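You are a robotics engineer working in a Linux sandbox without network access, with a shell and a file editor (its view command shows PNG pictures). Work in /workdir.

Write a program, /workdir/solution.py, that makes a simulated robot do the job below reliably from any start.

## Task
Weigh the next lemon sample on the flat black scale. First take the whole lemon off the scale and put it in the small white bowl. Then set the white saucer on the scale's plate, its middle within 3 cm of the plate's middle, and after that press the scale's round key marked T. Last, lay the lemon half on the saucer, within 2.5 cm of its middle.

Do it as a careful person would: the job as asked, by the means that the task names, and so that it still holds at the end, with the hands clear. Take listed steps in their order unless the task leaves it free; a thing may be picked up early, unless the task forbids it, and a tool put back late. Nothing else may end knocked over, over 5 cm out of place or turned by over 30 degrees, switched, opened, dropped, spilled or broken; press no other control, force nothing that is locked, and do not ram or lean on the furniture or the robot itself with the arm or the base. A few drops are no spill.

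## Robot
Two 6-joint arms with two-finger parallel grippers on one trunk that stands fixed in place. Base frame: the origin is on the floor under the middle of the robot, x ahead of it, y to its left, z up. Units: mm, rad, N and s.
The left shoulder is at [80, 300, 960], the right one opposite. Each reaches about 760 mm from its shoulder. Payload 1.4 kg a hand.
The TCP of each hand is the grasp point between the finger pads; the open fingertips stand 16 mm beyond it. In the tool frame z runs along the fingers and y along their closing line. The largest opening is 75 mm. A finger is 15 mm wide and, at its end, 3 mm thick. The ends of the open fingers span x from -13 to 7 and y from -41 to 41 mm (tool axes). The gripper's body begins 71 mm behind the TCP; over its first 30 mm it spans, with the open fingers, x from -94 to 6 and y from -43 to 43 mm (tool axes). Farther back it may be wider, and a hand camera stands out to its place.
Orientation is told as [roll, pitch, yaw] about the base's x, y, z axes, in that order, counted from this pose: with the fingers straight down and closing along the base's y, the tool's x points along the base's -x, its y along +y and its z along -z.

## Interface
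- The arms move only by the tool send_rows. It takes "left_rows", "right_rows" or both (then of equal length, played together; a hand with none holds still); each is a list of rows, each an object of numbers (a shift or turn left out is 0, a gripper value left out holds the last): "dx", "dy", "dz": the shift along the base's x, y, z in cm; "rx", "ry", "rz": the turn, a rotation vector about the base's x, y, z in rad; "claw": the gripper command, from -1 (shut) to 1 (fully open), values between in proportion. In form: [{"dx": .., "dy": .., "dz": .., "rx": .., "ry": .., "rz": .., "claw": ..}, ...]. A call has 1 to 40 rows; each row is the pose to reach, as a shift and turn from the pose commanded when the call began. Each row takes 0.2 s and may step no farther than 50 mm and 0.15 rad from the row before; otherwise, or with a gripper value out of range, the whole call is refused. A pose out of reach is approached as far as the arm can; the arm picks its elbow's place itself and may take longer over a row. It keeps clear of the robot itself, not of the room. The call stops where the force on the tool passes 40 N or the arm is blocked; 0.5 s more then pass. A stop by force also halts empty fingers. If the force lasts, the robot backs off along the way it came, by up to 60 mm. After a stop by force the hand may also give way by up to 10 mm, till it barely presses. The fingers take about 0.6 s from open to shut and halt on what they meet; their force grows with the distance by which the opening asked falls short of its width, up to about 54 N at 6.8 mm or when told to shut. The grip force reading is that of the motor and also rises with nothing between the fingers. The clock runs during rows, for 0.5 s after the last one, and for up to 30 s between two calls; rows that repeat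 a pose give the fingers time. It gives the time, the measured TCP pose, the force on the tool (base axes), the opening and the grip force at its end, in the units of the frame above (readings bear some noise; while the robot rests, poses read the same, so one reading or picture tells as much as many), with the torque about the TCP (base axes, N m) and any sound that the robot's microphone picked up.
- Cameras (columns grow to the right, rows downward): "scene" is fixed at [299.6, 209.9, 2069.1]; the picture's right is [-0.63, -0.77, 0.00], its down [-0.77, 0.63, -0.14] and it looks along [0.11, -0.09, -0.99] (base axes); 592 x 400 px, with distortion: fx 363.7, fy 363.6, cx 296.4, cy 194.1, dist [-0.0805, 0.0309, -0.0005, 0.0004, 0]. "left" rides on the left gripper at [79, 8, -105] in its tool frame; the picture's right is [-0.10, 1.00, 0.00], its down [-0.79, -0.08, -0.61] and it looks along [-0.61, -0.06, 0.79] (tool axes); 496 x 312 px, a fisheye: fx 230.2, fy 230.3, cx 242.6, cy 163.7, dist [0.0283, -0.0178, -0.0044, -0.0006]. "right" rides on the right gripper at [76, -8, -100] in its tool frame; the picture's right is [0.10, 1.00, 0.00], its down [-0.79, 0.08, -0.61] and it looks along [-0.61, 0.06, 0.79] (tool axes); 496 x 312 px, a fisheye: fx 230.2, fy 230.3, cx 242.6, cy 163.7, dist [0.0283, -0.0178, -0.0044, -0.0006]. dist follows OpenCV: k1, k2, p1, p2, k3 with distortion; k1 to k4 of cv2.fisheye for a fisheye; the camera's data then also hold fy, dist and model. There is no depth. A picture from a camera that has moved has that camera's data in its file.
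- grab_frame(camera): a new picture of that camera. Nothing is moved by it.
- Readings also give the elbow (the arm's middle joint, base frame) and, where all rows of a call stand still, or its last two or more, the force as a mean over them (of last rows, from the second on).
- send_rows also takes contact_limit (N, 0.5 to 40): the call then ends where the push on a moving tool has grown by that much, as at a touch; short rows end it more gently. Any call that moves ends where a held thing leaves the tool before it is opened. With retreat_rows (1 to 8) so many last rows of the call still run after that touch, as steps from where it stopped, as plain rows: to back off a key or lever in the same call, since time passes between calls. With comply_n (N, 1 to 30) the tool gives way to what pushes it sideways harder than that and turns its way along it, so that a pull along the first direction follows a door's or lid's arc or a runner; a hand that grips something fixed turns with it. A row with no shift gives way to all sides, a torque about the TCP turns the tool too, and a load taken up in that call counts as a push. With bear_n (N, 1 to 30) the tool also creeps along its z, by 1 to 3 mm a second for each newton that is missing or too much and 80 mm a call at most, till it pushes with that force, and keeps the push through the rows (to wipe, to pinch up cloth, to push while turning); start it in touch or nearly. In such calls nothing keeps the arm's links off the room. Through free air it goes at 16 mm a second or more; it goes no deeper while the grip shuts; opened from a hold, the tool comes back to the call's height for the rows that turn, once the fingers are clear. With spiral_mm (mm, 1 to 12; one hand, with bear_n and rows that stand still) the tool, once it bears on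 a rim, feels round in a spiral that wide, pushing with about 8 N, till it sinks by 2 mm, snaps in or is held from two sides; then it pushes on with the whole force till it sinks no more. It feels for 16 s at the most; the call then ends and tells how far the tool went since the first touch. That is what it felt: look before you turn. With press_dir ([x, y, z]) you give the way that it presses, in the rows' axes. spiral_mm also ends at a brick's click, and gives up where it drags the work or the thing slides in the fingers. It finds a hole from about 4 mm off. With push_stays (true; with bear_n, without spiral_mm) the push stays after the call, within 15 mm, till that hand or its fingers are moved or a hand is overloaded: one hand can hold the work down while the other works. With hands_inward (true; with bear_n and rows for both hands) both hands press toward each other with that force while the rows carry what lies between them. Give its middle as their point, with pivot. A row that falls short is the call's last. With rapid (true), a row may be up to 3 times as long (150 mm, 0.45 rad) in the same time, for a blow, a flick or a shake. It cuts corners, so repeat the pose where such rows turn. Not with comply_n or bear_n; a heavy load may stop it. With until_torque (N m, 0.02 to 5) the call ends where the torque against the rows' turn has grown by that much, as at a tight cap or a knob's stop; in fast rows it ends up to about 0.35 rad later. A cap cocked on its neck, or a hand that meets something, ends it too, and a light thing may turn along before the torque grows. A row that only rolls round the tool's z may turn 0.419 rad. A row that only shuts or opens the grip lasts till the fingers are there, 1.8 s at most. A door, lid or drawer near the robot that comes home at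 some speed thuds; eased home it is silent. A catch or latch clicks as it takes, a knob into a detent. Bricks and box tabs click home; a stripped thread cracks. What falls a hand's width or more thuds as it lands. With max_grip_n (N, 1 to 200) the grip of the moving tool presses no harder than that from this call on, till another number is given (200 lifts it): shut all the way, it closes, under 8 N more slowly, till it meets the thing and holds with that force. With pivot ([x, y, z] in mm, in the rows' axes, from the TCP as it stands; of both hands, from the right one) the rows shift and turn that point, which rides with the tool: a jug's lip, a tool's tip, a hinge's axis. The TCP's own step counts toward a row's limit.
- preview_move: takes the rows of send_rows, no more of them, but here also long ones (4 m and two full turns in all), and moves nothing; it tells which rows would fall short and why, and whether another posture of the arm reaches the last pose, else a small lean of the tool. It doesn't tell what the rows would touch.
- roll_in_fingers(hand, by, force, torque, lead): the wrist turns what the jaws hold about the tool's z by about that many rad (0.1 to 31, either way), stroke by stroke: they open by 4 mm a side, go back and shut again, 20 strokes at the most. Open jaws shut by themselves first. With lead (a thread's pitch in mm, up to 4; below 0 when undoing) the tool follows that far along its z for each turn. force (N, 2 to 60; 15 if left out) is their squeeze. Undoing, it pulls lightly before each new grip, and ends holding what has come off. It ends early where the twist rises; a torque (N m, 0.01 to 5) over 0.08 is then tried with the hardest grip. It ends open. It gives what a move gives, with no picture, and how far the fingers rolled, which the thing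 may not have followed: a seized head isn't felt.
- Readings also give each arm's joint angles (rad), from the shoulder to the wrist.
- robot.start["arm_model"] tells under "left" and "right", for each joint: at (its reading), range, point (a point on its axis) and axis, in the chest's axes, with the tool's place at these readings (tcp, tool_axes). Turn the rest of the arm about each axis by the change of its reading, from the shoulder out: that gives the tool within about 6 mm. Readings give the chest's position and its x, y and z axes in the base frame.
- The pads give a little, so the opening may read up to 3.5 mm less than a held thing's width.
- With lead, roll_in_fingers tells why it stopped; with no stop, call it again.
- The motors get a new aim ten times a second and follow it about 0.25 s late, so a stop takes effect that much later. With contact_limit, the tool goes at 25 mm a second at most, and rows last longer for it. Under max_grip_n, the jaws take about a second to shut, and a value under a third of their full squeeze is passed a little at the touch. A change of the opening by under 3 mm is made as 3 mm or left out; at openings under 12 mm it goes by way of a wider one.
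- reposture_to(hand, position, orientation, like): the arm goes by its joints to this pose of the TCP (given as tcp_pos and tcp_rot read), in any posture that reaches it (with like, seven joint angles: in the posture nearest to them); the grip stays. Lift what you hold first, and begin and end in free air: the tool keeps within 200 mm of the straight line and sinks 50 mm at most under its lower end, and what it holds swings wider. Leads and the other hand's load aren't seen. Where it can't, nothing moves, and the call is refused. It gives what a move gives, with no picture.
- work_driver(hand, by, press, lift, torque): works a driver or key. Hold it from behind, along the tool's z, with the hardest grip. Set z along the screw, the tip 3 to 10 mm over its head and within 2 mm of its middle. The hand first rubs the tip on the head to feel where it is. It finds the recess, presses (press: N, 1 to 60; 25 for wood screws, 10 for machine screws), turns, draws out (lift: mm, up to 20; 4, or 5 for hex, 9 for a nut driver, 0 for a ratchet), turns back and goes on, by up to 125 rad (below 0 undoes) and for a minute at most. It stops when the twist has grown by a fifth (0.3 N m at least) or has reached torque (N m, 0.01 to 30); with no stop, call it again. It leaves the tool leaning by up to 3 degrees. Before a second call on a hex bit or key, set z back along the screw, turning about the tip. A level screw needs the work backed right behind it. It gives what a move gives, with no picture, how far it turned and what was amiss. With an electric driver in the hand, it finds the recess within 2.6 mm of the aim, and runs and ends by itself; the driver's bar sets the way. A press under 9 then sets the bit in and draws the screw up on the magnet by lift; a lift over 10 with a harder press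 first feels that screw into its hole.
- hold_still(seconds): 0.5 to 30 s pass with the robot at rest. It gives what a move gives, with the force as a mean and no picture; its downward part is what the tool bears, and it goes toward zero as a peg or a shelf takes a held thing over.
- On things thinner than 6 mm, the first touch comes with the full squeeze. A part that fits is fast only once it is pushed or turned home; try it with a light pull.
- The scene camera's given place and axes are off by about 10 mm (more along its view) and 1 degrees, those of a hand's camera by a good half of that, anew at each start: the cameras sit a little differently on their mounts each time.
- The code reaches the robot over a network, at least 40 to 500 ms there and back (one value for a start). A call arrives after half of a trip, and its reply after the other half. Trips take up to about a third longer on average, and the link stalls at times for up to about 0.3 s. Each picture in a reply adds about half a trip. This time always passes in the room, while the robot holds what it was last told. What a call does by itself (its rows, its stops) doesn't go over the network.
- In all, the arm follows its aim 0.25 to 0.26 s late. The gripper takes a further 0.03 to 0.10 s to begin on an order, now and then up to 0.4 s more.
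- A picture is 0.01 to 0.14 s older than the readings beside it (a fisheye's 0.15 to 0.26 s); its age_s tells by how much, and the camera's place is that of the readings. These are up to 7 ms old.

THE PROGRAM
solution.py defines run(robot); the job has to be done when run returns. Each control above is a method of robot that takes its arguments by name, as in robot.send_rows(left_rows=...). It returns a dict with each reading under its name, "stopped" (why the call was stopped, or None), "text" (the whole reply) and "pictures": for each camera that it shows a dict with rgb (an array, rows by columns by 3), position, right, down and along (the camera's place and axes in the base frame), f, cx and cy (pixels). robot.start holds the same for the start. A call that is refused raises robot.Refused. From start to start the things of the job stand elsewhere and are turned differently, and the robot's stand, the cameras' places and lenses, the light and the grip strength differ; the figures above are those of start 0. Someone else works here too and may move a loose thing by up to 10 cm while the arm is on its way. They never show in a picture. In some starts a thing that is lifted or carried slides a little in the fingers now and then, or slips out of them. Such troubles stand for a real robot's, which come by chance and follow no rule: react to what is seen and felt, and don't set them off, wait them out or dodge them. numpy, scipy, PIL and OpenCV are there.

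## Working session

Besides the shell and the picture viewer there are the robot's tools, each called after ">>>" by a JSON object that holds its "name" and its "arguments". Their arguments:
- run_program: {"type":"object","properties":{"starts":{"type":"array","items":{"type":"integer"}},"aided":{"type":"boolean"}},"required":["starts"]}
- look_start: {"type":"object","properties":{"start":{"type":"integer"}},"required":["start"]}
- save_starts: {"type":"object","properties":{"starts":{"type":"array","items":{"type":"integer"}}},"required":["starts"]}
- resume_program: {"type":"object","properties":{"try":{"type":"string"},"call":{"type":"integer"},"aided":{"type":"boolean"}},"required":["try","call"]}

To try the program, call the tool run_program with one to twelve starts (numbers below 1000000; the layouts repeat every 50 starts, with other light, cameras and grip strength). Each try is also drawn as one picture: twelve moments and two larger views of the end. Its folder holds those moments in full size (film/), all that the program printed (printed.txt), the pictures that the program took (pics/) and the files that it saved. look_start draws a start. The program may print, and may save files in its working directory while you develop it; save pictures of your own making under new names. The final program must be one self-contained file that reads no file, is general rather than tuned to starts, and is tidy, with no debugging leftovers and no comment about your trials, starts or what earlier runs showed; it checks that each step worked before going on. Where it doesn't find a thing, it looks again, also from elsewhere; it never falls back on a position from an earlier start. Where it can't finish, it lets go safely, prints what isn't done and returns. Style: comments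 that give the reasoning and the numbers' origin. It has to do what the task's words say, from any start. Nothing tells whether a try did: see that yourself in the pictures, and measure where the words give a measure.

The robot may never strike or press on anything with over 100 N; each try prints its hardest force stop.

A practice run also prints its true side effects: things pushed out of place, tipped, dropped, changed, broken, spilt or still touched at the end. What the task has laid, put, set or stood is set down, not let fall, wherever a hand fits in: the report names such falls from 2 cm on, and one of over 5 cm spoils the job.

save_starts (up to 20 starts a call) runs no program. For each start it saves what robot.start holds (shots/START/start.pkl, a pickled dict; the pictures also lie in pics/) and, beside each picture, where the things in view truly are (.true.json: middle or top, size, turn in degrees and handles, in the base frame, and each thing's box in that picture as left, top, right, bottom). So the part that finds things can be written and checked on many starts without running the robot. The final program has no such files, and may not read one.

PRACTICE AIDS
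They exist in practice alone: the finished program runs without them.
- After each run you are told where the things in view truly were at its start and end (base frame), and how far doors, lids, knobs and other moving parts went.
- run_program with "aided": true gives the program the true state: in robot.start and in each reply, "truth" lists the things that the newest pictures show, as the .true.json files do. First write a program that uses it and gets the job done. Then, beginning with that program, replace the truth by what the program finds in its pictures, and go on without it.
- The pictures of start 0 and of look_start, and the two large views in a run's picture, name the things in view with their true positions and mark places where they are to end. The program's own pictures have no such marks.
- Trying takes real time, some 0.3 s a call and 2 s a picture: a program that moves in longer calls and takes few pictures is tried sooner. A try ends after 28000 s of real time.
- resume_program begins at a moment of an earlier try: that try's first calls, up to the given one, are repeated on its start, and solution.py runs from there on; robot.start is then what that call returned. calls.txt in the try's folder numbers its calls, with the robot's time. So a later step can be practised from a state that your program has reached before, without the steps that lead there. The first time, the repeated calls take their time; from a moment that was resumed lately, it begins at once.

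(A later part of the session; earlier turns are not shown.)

View /workdir/v/m0.png

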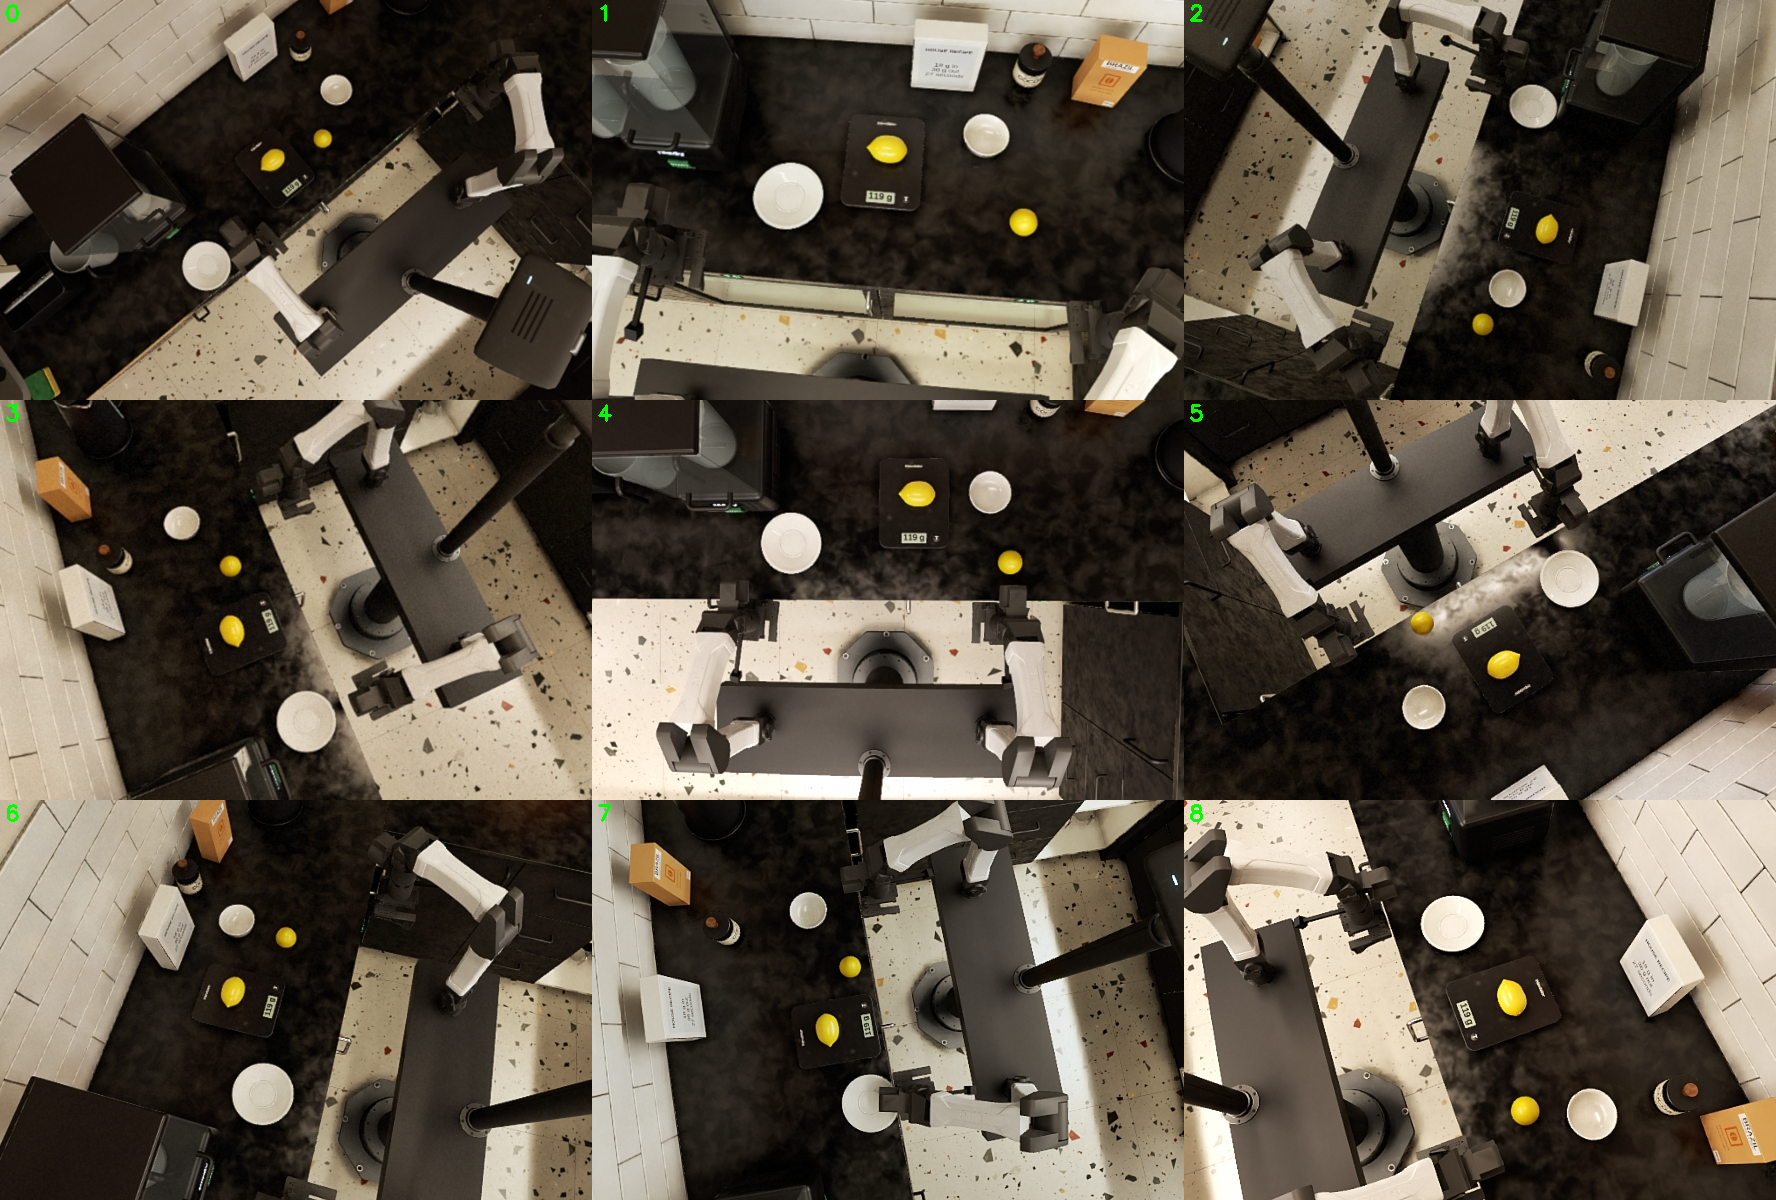

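View /workdir/v/m1.png

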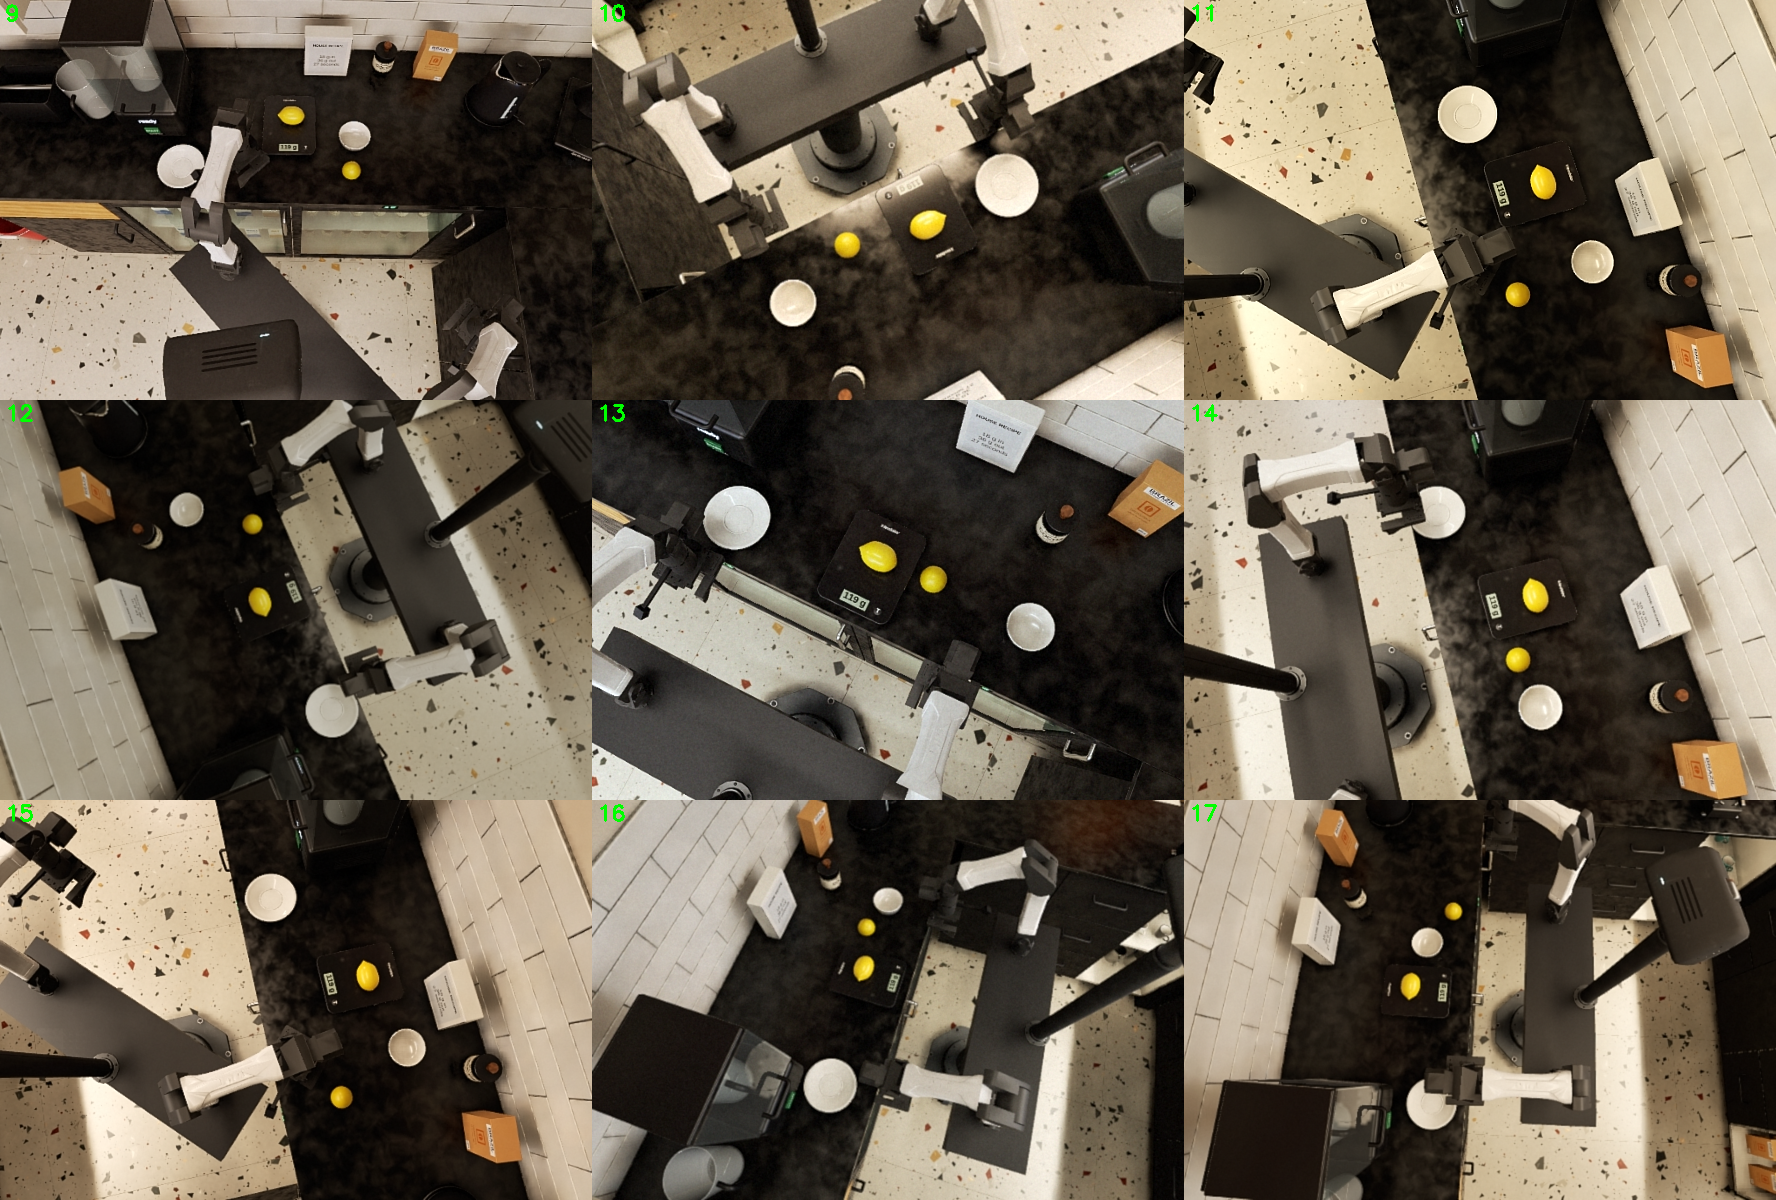

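>>> {"name": "save_starts", "arguments": {"starts": [40,41,42,43,44,45,46,47,48,49]}}

```text
shots/40: start.pkl, pics/000_scene.true.json, pics/000_right.true.json, pics/000_left.true.json
shots/41: start.pkl, pics/000_scene.true.json, pics/000_right.true.json, pics/000_left.true.json
shots/42: start.pkl, pics/000_scene.true.json, pics/000_right.true.json, pics/000_left.true.json
shots/43: start.pkl, pics/000_scene.true.json, pics/000_right.true.json, pics/000_left.true.json
shots/44: start.pkl, pics/000_scene.true.json, pics/000_right.true.json, pics/000_left.true.json
shots/45: start.pkl, pics/000_scene.true.json, pics/000_right.true.json, pics/000_left.true.json
shots/46: start.pkl, pics/000_scene.true.json, pics/000_right.true.json, pics/000_left.true.json
shots/47: start.pkl, pics/000_scene.true.json, pics/000_right.true.json, pics/000_left.true.json
shots/48: start.pkl, pics/000_scene.true.json, pics/000_right.true.json, pics/000_left.true.json
shots/49: start.pkl, pics/000_scene.true.json, pics/000_right.true.json, pics/000_left.true.json
```

```bash
cd /workdir; cat > dev/truth.py <<'E'
import json,pickle,numpy as np
def load(s): return pickle.load(open(f'/workdir/shots/{s}/start.pkl','rb'))
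def truth(s):
    T={}
    for c in ['scene','left','right']:
        try: th=json.load(open(f'/workdir/shots/{s}/pics/000_{c}.true.json'))['things']
        except Exception: continue
        for o in th: T.setdefault(o['name'],o)
    return T
E
python3 - <<'E'
import sys; sys.path.insert(0,'dev')
from truth import *
f=lambda o:'%4d,%4d'%tuple((o.get('centre') or o.get('top'))[:2]) if o else '    -    '
names=set()
for s in range(50):
    T=truth(s); d=load(s); names|=set(T)
    sc=T.get('kitchen scale pan') or T.get('kitchen scale')
    c=np.array(T['lemon']['corners']);ax=c[1]-c[3]
    print('%2d'%s,'L %4d %4d %4d'%tuple(d['left_tcp_pos']),'R %4d %4d %4d'%tuple(d['right_tcp_pos']),'|lem',f(T.get('lemon')),'%4d'%np.degrees(np.arctan2(ax[1],ax[0])),'yaw',sc and sc['yaw'],'T',f(T.get('kitchen scale tare button')),'bowl',f(T.get('sugar bowl')),'half',f(T.get('lemon half')),T['lemon half']['tilt'],'sau',f(T.get('saucer')),'bl',f(T.get('blender start key')),T['saucer']['foot_top_z'][0], 'rot',np.round(d['left_tcp_rot'][2],1),np.round(d['right_tcp_rot'][2],1))
print(names)
E
```

```text
 0 L  305  299 1032 R  237 -462 1034 |lem  546, 104   90 yaw -90.0 T  444,  58 bowl  593,-199 half  505, -68 0 sau  428, 473 bl  566, 480 920.0 rot -0.0 -0.0
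 1 L  305  302 1032 R  236 -463 1034 |lem  642, -59   90 yaw -90.0 T  540,-105 bowl  696,-270 half  514,-360 0 sau  528, 148 bl  566, 380 920.0 rot -0.0 -0.0
 2 L  305  301 1031 R  236 -462 1033 |lem  630, -59   90 yaw -90.0 T  528,-105 bowl  569,-246 half  534,-360 0 sau  491, 313 bl  566, 380 920.0 rot -0.0 -0.0
 3 L  306  299  884 R  306 -300  884 |lem  646,  14   90 yaw -90.0 T  544, -32 bowl  674,-332 half  590,-170 0 sau  553, 300 bl  666, 380 920.0 rot -0.0 -0.0
 4 L  306  299  884 R  306 -302  884 |lem  655,-109   90 yaw -90.0 T  553,-155 bowl  660,-280 half  496,-338 0 sau  541, 202 bl  616, 330 920.0 rot -0.0 0.0
 5 L  306  300  885 R  306 -302  884 |lem  627,  -9   90 yaw -90.0 T  525, -55 bowl  615,-218 half  434,-127 0 sau  529, 251 bl  616, 430 920.0 rot 0.0 0.0
 6 L  306  298 1033 R  238 -464 1034 |lem  646,-159   90 yaw -90.0 T  544,-205 bowl  700,-370 half  557,-366 0 sau  503,  72 bl  566, 280 920.0 rot -0.0 -0.0
 7 L  299  245  884 R  303 -297  884 |lem  538,  41   90 yaw -90.0 T  436,  -5 bowl  538,-281 half  455,-116 0 sau  463, 251 bl  616, 480 920.0 rot 0.0 0.0
 8 L  305  301  884 R  307 -301  884 |lem  596,  -9   90 yaw -90.0 T  494, -55 bowl  655,-291 half  538,-235 0 sau  541, 224 bl  616, 480 920.0 rot -0.0 0.0
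 9 L  238  462 1034 R  393 -302  884 |lem  526, 513  134 yaw -45.0 T  486, 409 bowl  621, 325 half  540, 257 0 sau  158, 636 bl  167, 775 920.0 rot -0.0 0.0
10 L  307  299  884 R  302 -302  884 |lem  530,  41   90 yaw -90.0 T  428,  -5 bowl  552,-301 half  488,-141 0 sau  529, 257 bl  616, 480 920.0 rot -0.0 0.0
11 L  306  298 1033 R  237 -461 1034 |lem  521,-534   45 yaw -135.0 T  416,-494 bowl  410,-721 half  260,-605 0 sau  593,-286 bl     -     920.0 rot -0.0 -0.0
12 L  305  299  885 R  306 -300  884 |lem  554,  -9   90 yaw -90.0 T  452, -55 bowl  653,-347 half  489,-240 0 sau  483, 358 bl  616, 430 920.0 rot -0.0 -0.0
13 L  308  302  885 R  305 -301  884 |lem  547, -59   90 yaw -90.0 T  445,-105 bowl  548,-405 half  563,-181 0 sau  499, 269 bl  616, 380 920.0 rot -0.0 0.0
14 L  303  302 1032 R  236 -463 1034 |lem  605,  41   90 yaw -90.0 T  503,  -5 bowl  542,-213 half  527, -92 0 sau  424, 333 bl  566, 480 920.0 rot 0.0 -0.0
15 L  306  297 1033 R  237 -461 1033 |lem  567,-509   45 yaw -135.0 T  462,-469 bowl  456,-697 half  252,-619 0 sau  629,-150 bl     -     920.0 rot -0.0 -0.0
16 L  306  302  885 R  308 -300  885 |lem  555,  -9   90 yaw -90.0 T  453, -55 bowl  559,-283 half  604,-176 0 sau  534, 358 bl  616, 430 920.0 rot 0.0 0.0
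17 L  305  300 1032 R  237 -461 1034 |lem  546,  22   90 yaw -90.0 T  444, -24 bowl  507,-129 half  434,-264 0 sau  450, 379 bl  566, 430 920.0 rot 0.0 -0.0
18 L  306  300 1033 R  237 -463 1034 |lem  647,  41   90 yaw -90.0 T  545,  -5 bowl  594,-233 half  449, -26 0 sau  516, 296 bl  566, 480 920.0 rot -0.0 -0.0
19 L  304  299  885 R  307 -300  884 |lem  556,  -9   90 yaw -90.0 T  454, -55 bowl  640,-281 half  452,-288 0 sau  557, 215 bl  616, 430 920.0 rot -0.0 0.0
20 L  303  301 1032 R  236 -462 1033 |lem  607, -59   90 yaw -90.0 T  505,-105 bowl  661,-270 half  549,-248 0 sau  424, 195 bl  566, 380 920.0 rot -0.0 -0.0
21 L  305  302 1033 R  238 -460 1034 |lem  611,  41   90 yaw -90.0 T  509,  -5 bowl  602,-255 half  441,-148 0 sau  442, 316 bl  566, 480 920.0 rot -0.0 -0.0
22 L  306  302 1033 R  239 -465 1034 |lem  617,  -9   90 yaw -90.0 T  515, -55 bowl  671,-220 half  560,-223 0 sau  543, 206 bl  516, 430 920.0 rot 0.0 -0.0
23 L  303  301  885 R  304 -300  884 |lem  543,  -9   90 yaw -90.0 T  441, -55 bowl  606,-342 half  459,-204 0 sau  523, 257 bl  616, 430 920.0 rot -0.0 0.0
24 L  306  298  885 R  307 -302  884 |lem  540,  -9   90 yaw -90.0 T  438, -55 bowl  602,-355 half  439,-311 0 sau  532, 217 bl  616, 430 920.0 rot -0.0 0.0
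25 L  305  300 1032 R  237 -461 1034 |lem  537,-550   44 yaw -135.0 T  433,-510 bowl  426,-738 half  313,-591 0 sau  619,-223 bl     -     920.0 rot -0.0 -0.0
26 L  306  302 1032 R  236 -463 1034 |lem  629,  41   90 yaw -90.0 T  527,  -5 bowl  608,-295 half  573, -91 0 sau  438, 281 bl  566, 480 920.0 rot 0.0 -0.0
27 L  292  375 1033 R  236 -463 1034 |lem  555,  -9   90 yaw -90.0 T  453, -55 bowl  609,-220 half  462,-155 0 sau  538, 254 bl  516, 430 920.0 rot -0.0 -0.0
28 L  308  302  885 R  306 -298  884 |lem  635,  91   90 yaw -90.0 T  533,  45 bowl  609,-203 half  562, -54 0 sau  468, 435 bl  616, 530 920.0 rot 0.0 0.0
29 L  306  302  885 R  305 -299  884 |lem  618,  -9   89 yaw -90.0 T  516, -55 bowl  631,-315 half  476,-197 0 sau  515, 370 bl  666, 430 920.0 rot 0.0 0.0
30 L  306  302  885 R  306 -300  884 |lem  598,  -9   90 yaw -90.0 T  496, -55 bowl  636,-271 half  513,-149 0 sau  554, 240 bl  666, 430 920.0 rot 0.0 0.0
31 L  305  301  884 R  304 -301  884 |lem  628,  -9   90 yaw -90.0 T  526, -55 bowl  620,-296 half  555,-144 0 sau  485, 294 bl  616, 430 920.0 rot 0.0 0.0
32 L  307  298  884 R  306 -298  884 |lem  596, 114   90 yaw -90.0 T  494,  68 bowl  610, -66 half  517,-199 0 sau  484, 324 bl  616, 480 920.0 rot -0.0 0.0
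33 L  305  302 1032 R  236 -463 1034 |lem  596, -59   90 yaw -90.0 T  494,-105 bowl  605,-227 half  495,-323 0 sau  473, 228 bl  566, 380 920.0 rot 0.0 -0.0
34 L  306  302 1032 R  256 -479 1032 |lem  627,  -9   90 yaw -90.0 T  525, -55 bowl  681,-220 half  512,-253 0 sau  505, 257 bl  516, 430 920.0 rot 0.0 0.0
35 L  307  300  884 R  306 -298  884 |lem  646,  51   90 yaw -90.0 T  544,   5 bowl  676,-223 half  510,-234 0 sau  515, 413 bl  666, 430 920.0 rot -0.0 0.0
36 L  304  300  884 R  306 -299  884 |lem  596,  38   90 yaw -90.0 T  494,  -8 bowl  597,-151 half  452,-159 0 sau  549, 305 bl  616, 430 920.0 rot 0.0 0.0
37 L  307  299  884 R  305 -302  884 |lem  648,-109   90 yaw -90.0 T  546,-155 bowl  602,-389 half  529,-264 0 sau  516, 233 bl  616, 330 920.0 rot -0.0 0.0
38 L  292  378  884 R  306 -300  884 |lem  596, -32   90 yaw -90.0 T  494, -78 bowl  631,-321 half  504,-173 0 sau  459, 234 bl  616, 330 920.0 rot -0.0 -0.0
39 L  302  299  888 R  305 -302  884 |lem  550, -59   90 yaw -90.0 T  448,-105 bowl  521,-351 half  499,-223 0 sau  591, 170 bl  616, 380 920.0 rot -0.0 0.0
40 L  308  301  884 R  305 -299  884 |lem  547,  -9   90 yaw -90.0 T  445, -55 bowl  637,-340 half  464,-253 0 sau  545, 199 bl  616, 430 920.0 rot -0.0 0.0
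41 L  306  300 1032 R  236 -462 1034 |lem  574,  -9   90 yaw -90.0 T  472, -55 bowl  559,-271 half  412,-159 0 sau  375, 289 bl  516, 430 920.0 rot -0.0 -0.0
42 L  292  378  884 R  302 -300  884 |lem  649,  41   90 yaw -90.0 T  547,  -5 bowl  605,-169 half  462,-177 0 sau  463, 257 bl  616, 480 920.0 rot -0.0 0.0
43 L  309  299  885 R  306 -298  884 |lem  596,  47   90 yaw -90.0 T  494,   1 bowl  628,-278 half  448,-202 0 sau  604, 339 bl  616, 530 920.0 rot 0.0 0.0
44 L  306  300  884 R  306 -300  884 |lem  596,  37   90 yaw -90.0 T  494,  -9 bowl  660,-242 half  497,-238 0 sau  529, 360 bl  616, 430 920.0 rot -0.0 0.0
45 L  306  302  885 R  305 -300  884 |lem  596, -25   90 yaw -90.0 T  494, -71 bowl  632,-349 half  442,-217 0 sau  488, 217 bl  616, 380 920.0 rot -0.0 0.0
46 L  306  300 1033 R  236 -463 1034 |lem  608,-109   90 yaw -90.0 T  506,-155 bowl  662,-320 half  541,-414 0 sau  441, 177 bl  516, 330 920.0 rot -0.0 0.0
47 L  305  300 1033 R  236 -463 1034 |lem  618, -59   90 yaw -90.0 T  516,-105 bowl  672,-270 half  501,-317 0 sau  487, 280 bl  566, 380 920.0 rot -0.0 -0.0
48 L  305  298  884 R  305 -300  884 |lem  646,  89   90 yaw -90.0 T  544,  43 bowl  672,-242 half  604,-124 0 sau  550, 316 bl  666, 480 920.0 rot -0.0 0.0
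49 L  305  300 1032 R  237 -461 1034 |lem  649,  41   90 yaw -90.0 T  547,  -5 bowl  703,-170 half  503,-176 0 sau  517, 297 bl  566, 480 920.0 rot 0.0 -0.0
{'whole milk carton', 'lemon half', 'spare blender jar', 'soy drink carton', 'blender jar', 'saucer', 'blender sound hood', 'blender start key', 'kitchen scale tare button', 'kitchen scale', 'bottle fridge door', 'lemon', 'cold brew bottle', 'milk fridge door', 'oat drink carton', 'kitchen scale pan', 'sugar bowl'}
```

```bash
cd /workdir; cat > dev/kin0.py <<'E'
import numpy as np, cv2, pickle, time
from scipy.spatial.transform import Rotation as Rot
R_DOWN=np.diag([-1.,1.,-1.])
BASE={'left':np.array([60.,300.,960.]),'right':np.array([60.,-300.,960.])}
def unit(v): v=np.asarray(v,float); return v/np.linalg.norm(v,axis=-1,keepdims=True)
def pose_of(r,h): return np.array(r[h+'_tcp_pos'],float), Rot.from_euler('xyz',r[h+'_tcp_rot']).as_matrix()@R_DOWN
def ik(hand,p,R):
    """vectorised; returns q (yaw, shoulder, elbow, pitch, side, roll), stretch"""
    p=np.asarray(p,float); x=R[...,:,0]; z=R[...,:,2]
    w=p-166.5*z-43.7*x-BASE[hand]
    yaw=np.arctan2(w[...,1],w[...,0]); c,s=np.cos(yaw),np.sin(yaw)
    zr=z[...,0]*c+z[...,1]*s; zl=-z[...,0]*s+z[...,1]*c
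    side=np.arcsin(np.clip(zl,-1,1)); tot=np.arctan2(zr,z[...,2])%(2*np.pi)
    a=np.hypot(w[...,0],w[...,1])-20-73.9*np.sin(tot); b=w[...,2]-73.9*np.cos(tot)
    d=np.hypot(a,b); L1,L2=264.,252.24
    bend=np.arccos(np.clip((d*d-L1*L1-L2*L2)/(2*L1*L2),-1,1))
    sh=np.arctan2(a,b)-np.arctan2(L2*np.sin(bend),L1+L2*np.cos(bend))
    el=bend+0.2402; pit=tot-sh-el
    x0=np.stack([np.cos(tot)*c,np.cos(tot)*s,-np.sin(tot)],-1)
    roll=np.arctan2(np.sum(np.cross(x0,x)*z,-1),np.sum(x0*x,-1))
    return np.stack([yaw,sh,el,pit,side,roll],-1),d
def orient(az,tilt,roll):
    """fingers lean by tilt toward azimuth az, rolled about themselves"""
    return Rot.from_euler('z',az).as_matrix()@Rot.from_euler('y',-tilt).as_matrix()@R_DOWN@Rot.from_euler('z',roll).as_matrix()
E
cat > dev/mv0.py <<'E'
class Arm:
    def __init__(s,robot):
        s.r=robot; s.last=robot.start; s.log=[]
    def pose(s,h): return pose_of(s.last,h)
    def go(s,h,p,R,claw=None,step=30.,**kw):
        p0,R0=s.pose(h); d=np.asarray(p)-p0; rv=Rot.from_matrix(R@R0.T).as_rotvec()
        n=int(max(1,np.ceil(np.linalg.norm(d)/step),np.ceil(np.linalg.norm(rv)/0.12)))
        rows=[]
        for i in list(range(1,n+1))+[n]:
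            a=d*i/n/10; b=rv*i/n
            row=dict(dx=a[0],dy=a[1],dz=a[2],rx=b[0],ry=b[1],rz=b[2])
            if claw is not None: row['claw']=claw
            rows.append({k:float(v) for k,v in row.items()})
        s.last=s.r.send_rows(**{h+'_rows':rows},**kw)
        p1,R1=s.pose(h)
        print('go',h,np.round(p),'err',np.round(p1-p,1),np.round(np.degrees(Rot.from_matrix(R1@R.T).as_rotvec()),1),'F',s.last[h+'_ft_force'],s.last['stopped'],'gap',s.last[h+'_finger_gap'],list(s.last['pictures']))
        return s.last
    def snap(s,c,tag=''):
        r=s.r.grab_frame(camera=c)
        s.log.append(dict(tag=tag,cam=c,pic=r['pictures'][c],read={k:v for k,v in s.last.items() if k not in('pictures',)},own={k:v for k,v in r.items() if k!='pictures'},truth=r.get('truth')))
        pickle.dump(s.log,open('log.pkl','wb'))
        return r
def tr(robot,name):
    for o in robot.start['truth']:
        if o['name']==name: return np.array(o.get('centre') or o.get('top'))
E
cat > dev/ex1.py <<'E'
def run(robot):
    A=Arm(robot); d=np.radians
    lem=tr(robot,'lemon'); sau=tr(robot,'saucer'); half=tr(robot,'lemon half'); bowl=tr(robot,'sugar bowl'); key=tr(robot,'kitchen scale tare button')
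    p,R=A.pose('right'); r=A.go('right',p+[0,0,30],R); print(r['text'])
    r=A.snap('right'); print(r['text'], r.keys())
    A.go('right',[380,-200,1060],orient(d(20),d(15),0)); A.snap('right')
    A.go('right',[420,-100,1040],orient(d(30),d(15),0)); A.snap('right')
    A.go('right',[430,-10,1010],orient(d(35),d(20),0)); A.snap('right')
    A.go('right',[430,-10,1010],orient(d(35),d(20),0),claw=-1); A.go('right',[430,-10,1010],orient(d(35),d(20),0),claw=-1);A.snap('right')
    A.go('right',[470,0,1050],orient(d(35),d(45),d(90)),claw=1); A.snap('right')
    A.go('right',[470,0,1050],orient(d(35),d(45),d(0)),claw=1); A.snap('right')
    A.go('right',[470,0,1050],orient(d(35),d(45),d(-90)),claw=1); A.snap('right');A.snap('scene')
    A.go('right',[450,-200,1020],orient(d(15),d(20),0),claw=1); A.snap('right')
    A.go('left',[330,420,1020],orient(d(25),d(10),0)); A.snap('left')
    A.go('left',[330,420,1020],orient(d(25),d(35),0)); A.snap('left')
    A.go('left',[360,440,1000],orient(d(25),d(45),d(-90))); A.snap('left')
    A.go('left',[360,440,970],orient(d(25),d(55),d(-90))); A.snap('left');A.snap('scene')
E
cat dev/kin0.py dev/mv0.py dev/ex1.py > solution.py
python3 - <<'E'
import sys; sys.path.insert(0,'dev')
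from truth import *; from kin0 import *
for s in (0,3,9):
  d=load(s)
  for h in('left','right'): print(np.round(ik(h,*pose_of(d,h))[0],3), d[h+'_joint angles'])
E
```

```text
[ 0.003  0.083  1.527  1.529 -0.007  0.005] [-0.002, 0.086, 0.0, 1.525, 1.529, 1.564, -0.003]
[-6.320e-01  2.500e-02  1.584e+00  1.529e+00 -1.000e-03 -6.260e-01] [-0.632, 0.024, 0.0, 1.585, 1.527, 1.571, -0.627]
[-0.004  0.136  2.066  0.935  0.004  0.   ] [0.003, 0.136, 0.0, 2.065, 0.934, 1.574, 0.0]
[-0.005  0.136  2.067  0.934  0.007 -0.003] [-0.005, 0.14, 0.0, 2.065, 0.935, 1.564, -0.003]
[ 0.632  0.023  1.584  1.525 -0.003  0.637] [-0.632, 0.023, 0.0, 1.583, 1.525, 1.567, -0.637]
[-0.003  0.467  1.633  1.056 -0.007 -0.005] [-0.003, 0.469, 0.0, 1.63, 1.058, 1.578, -0.005]
```

>>> {"name": "run_program", "arguments": {"starts": [0], "aided": true}}

```text
start 0: the program ran to its end; ended at 41 s after 29 calls; force stops 0; side effects: none; picture: runs/004_start0/film.png
truly, at the start (base frame, mm): lemon middle [546.0, 104.0, 966.0]; sugar bowl middle [593.0, -199.0, 941.0], turned 142.0 degrees; saucer middle [428.0, 473.0, 930.0], turned 94.0 degrees; kitchen scale pan top [548.0, 113.0, 938.0], turned -90.0 degrees; kitchen scale tare button middle [444.0, 58.0, 939.0], slid to -0.0 (shut 0.0, open 2.0); lemon half middle [505.0, -68.0, 939.0], turned -23.0 degrees; kitchen scale middle [530.0, 113.0, 929.0], turned -90.0 degrees; blender start key middle [566.0, 480.0, 982.0], slid to -0.0 (shut 0.0, open 4.0); blender jar middle [663.0, 480.0, 1165.0], turned -90.0 degrees
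truly, at the end (base frame, mm): lemon middle [546.0, 104.0, 966.0]; sugar bowl middle [593.0, -199.0, 941.0], turned 142.0 degrees; saucer middle [428.0, 473.0, 930.0], turned 94.0 degrees; kitchen scale pan top [548.0, 113.0, 938.0], turned -90.0 degrees; kitchen scale tare button middle [444.0, 58.0, 939.0], slid to -0.0 (shut 0.0, open 2.0); lemon half middle [505.0, -68.0, 939.0], turned -23.0 degrees; blender start key middle [566.0, 480.0, 982.0], slid to -0.0 (shut 0.0, open 4.0); cocoa tin lid middle [780.0, -207.0, 1020.0], turned -90.0 degrees; kitchen scale middle [530.0, 113.0, 929.0], turned -90.0 degrees; cocoa tin middle [780.0, -207.0, 962.0], turned -90.0 degrees; blender jar middle [663.0, 480.0, 1165.0], turned -90.0 degrees; spare blender jar middle [658.0, 695.0, 1015.0], turned -90.0 degrees; recipe block middle [850.0, -70.0, 1015.0], turned -90.0 degrees; blender sound hood middle [666.0, 480.0, 1288.0], turned to -0.0 degrees (shut 0.0, open 95.0)
truly, parts that move: kitchen scale tare button slides from 0 (shut) to 2 (open) mm: -0 at the start, -0 to -0 on the way, -0 at the end; blender start key slides from 0 (shut) to 4 (open) mm: -0 at the start, -0 to -0 on the way, -0 at the end; blender sound hood turns from 0 (shut) to 95 (open) degrees: -0 at the start, -0 to -0 on the way, -0 at the end
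go right [ 238. -462. 1064.] err [ -0.2   0.1 -30. ] [0. 0. 0.] F [-1.1, 0.6, -0.8] None gap 75.0 []
t: 0.9
left_tcp_pos: [305.9, 299.8, 1032.9]
left_tcp_rot: [-0.007, -0.002, -0.002]
left_ft_force: [0.2, 0.1, 0.6]
left_moment: [0.01, -0.01, 0.03]
left_finger_gap: 75.0
left_grasp_force: 0.0
left_joint angles: [-0.002, 0.086, 0.0, 1.525, 1.529, 1.564, -0.005]
left_elbow: [101.9, 299.8, 1223.1]
right_tcp_pos: [237.6, -462.0, 1034.1]
right_tcp_rot: [-0.003, -0.003, -0.006]
right_ft_force: [-1.1, 0.6, -0.8]
right_moment: [-0.01, -0.03, -0.01]
right_finger_gap: 75.0
right_grasp_force: 0.1
right_joint angles: [-0.632, 0.024, 0.0, 1.585, 1.529, 1.571, -0.627]
right_elbow: [81.0, -316.0, 1224.1]
right hand out of reach, approached as far as the arm can: row 1 (row 1: joint 4 at its end (1 is at the shoulder); short by 28.0 mm and 0.0 rad)
right joints allow a turn about the tool's z of: [2.618, -1.047]
chest position: [-0.1, 0.1, 960.0]
chest axes: [[1.0, 0.0, 0.0], [0.0, 1.0, 0.0], [0.0, 0.0, 1.0]]
taken dict_keys(['stopped', 'text', 'taken', 'truth', 'pictures'])
go right [ 380 -200 1060] err [-2.5 -1.8  0.7] [0.1 0.2 0.2] F [-3.4, -2.9, -3.1] None gap 75.0 []
go right [ 420 -100 1040] err [3.8 1.5 2.2] [ 0.5 -0.7 -0.1] F [-6.0, -3.9, -4.9] None gap 75.0 []
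go right [ 430  -10 1010] err [-0.5 -1.4  0.6] [-0.2  0.3  0. ] F [2.8, 1.8, 2.5] None gap 75.0 []
go right [ 430  -10 1010] err [-0.2  0.2 -1.4] [-0.3 -0.   0.1] F [-0.3, -0.8, 0.0] None gap 0.0 []
go right [ 430  -10 1010] err [0.4 0.8 1.8] [-0.2 -0.2  0.1] F [-4.2, -3.4, -3.1] None gap 0.0 []
go right [ 470    0 1050] err [ 0.2  1.5 -6.4] [-0.   0.7  0.3] F [5.3, 1.7, 1.5] None gap 75.0 []
go right [ 470    0 1050] err [-0.6 -2.1  6.8] [ 1.   0.1 -0.1] F [-3.9, -3.7, -2.5] None gap 75.0 []
go right [ 470    0 1050] err [ 1.3  0.3 -8.1] [-0.7  0.5 -0. ] F [4.7, 4.7, 2.5] None gap 75.0 []
go right [ 450 -200 1020] err [-2.2  1.8  6.5] [-1.1 -0.8  0.5] F [-5.7, -1.3, -2.7] None gap 75.0 []
go left [ 330  420 1020] err [-2.8 -3.9 -1.5] [-0.1  0.5 -0.6] F [-3.7, -2.4, -3.0] None gap 75.0 []
go left [ 330  420 1020] err [4.2 3.1 1.9] [-0.1 -0.3  0.3] F [2.8, 0.8, 1.6] None gap 75.0 []
go left [ 360  440 1000] err [-0.5  0.5 -0.8] [-0.1  0.4 -0.1] F [2.5, 1.1, 1.2] None gap 75.0 []
go left [360 440 970] err [-0.7  0.1  0.2] [-0.1  0.2  0.1] F [2.7, 1.2, 0.4] None gap 75.0 []
```

```bash
cd /workdir; ls -R runs/004_start0 | head -70; cat runs/004_start0/calls.txt | head -5; cat > dev/show.py <<'E'
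import sys,glob,cv2,numpy as np
# show.py out.png scale cols files...
out=sys.argv[1]; sc=float(sys.argv[2]); cols=int(sys.argv[3]); ims=[]
for f in sys.argv[4:]:
    im=cv2.imread(f); im=cv2.resize(im,None,fx=sc,fy=sc,interpolation=cv2.INTER_CUBIC if sc>=1 else cv2.INTER_AREA)
    cv2.putText(im,f.split('/')[-1][:-4],(4,14),0,0.5,(0,255,0),1); ims.append(im)
H=max(i.shape[0] for i in ims); W=max(i.shape[1] for i in ims)
ims=[cv2.copyMakeBorder(i,0,H-i.shape[0],0,W-i.shape[1],0) for i in ims]
while len(ims)%cols: ims.append(ims[0]*0)
cv2.imwrite(out,np.vstack([np.hstack(ims[i:i+cols]) for i in range(0,len(ims),cols)]))
E
python3 dev/show.py v/a.png 1 3 runs/004_start0/pics/*right.png runs/004_start0/pics/*left.png
```

```text
runs/004_start0:
calls.txt
film
film.png
log.pkl
pics
printed.txt
solution.py

runs/004_start0/film:
00_0s.png
01_6s.png
02_6s.png
03_12s.png
04_20s.png
05_25s.png
06_25s.png
07_31s.png
08_38s.png
09_40s.png
10_40s.png
11_41s.png

runs/004_start0/pics:
000_left.json
000_left.png
000_right.json
000_right.png
000_scene.json
000_scene.png
002_right.json
002_right.png
004_right.json
004_right.png
007_right.json
007_right.png
009_right.json
009_right.png
013_right.json
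013_right.png
015_right.json
015_right.png
018_right.json
018_right.png
020_right.json
020_right.png
021_scene.json
021_scene.png
023_right.json
023_right.png
026_left.json
026_left.png
028_left.json
028_left.png
031_left.json
031_left.png
033_left.json
033_left.png
034_scene.json
034_scene.png
1 0.9 s send_rows
2 1.1 s grab_frame
3 4.2 s send_rows
4 4.5 s grab_frame
5 6.4 s send_rows
```

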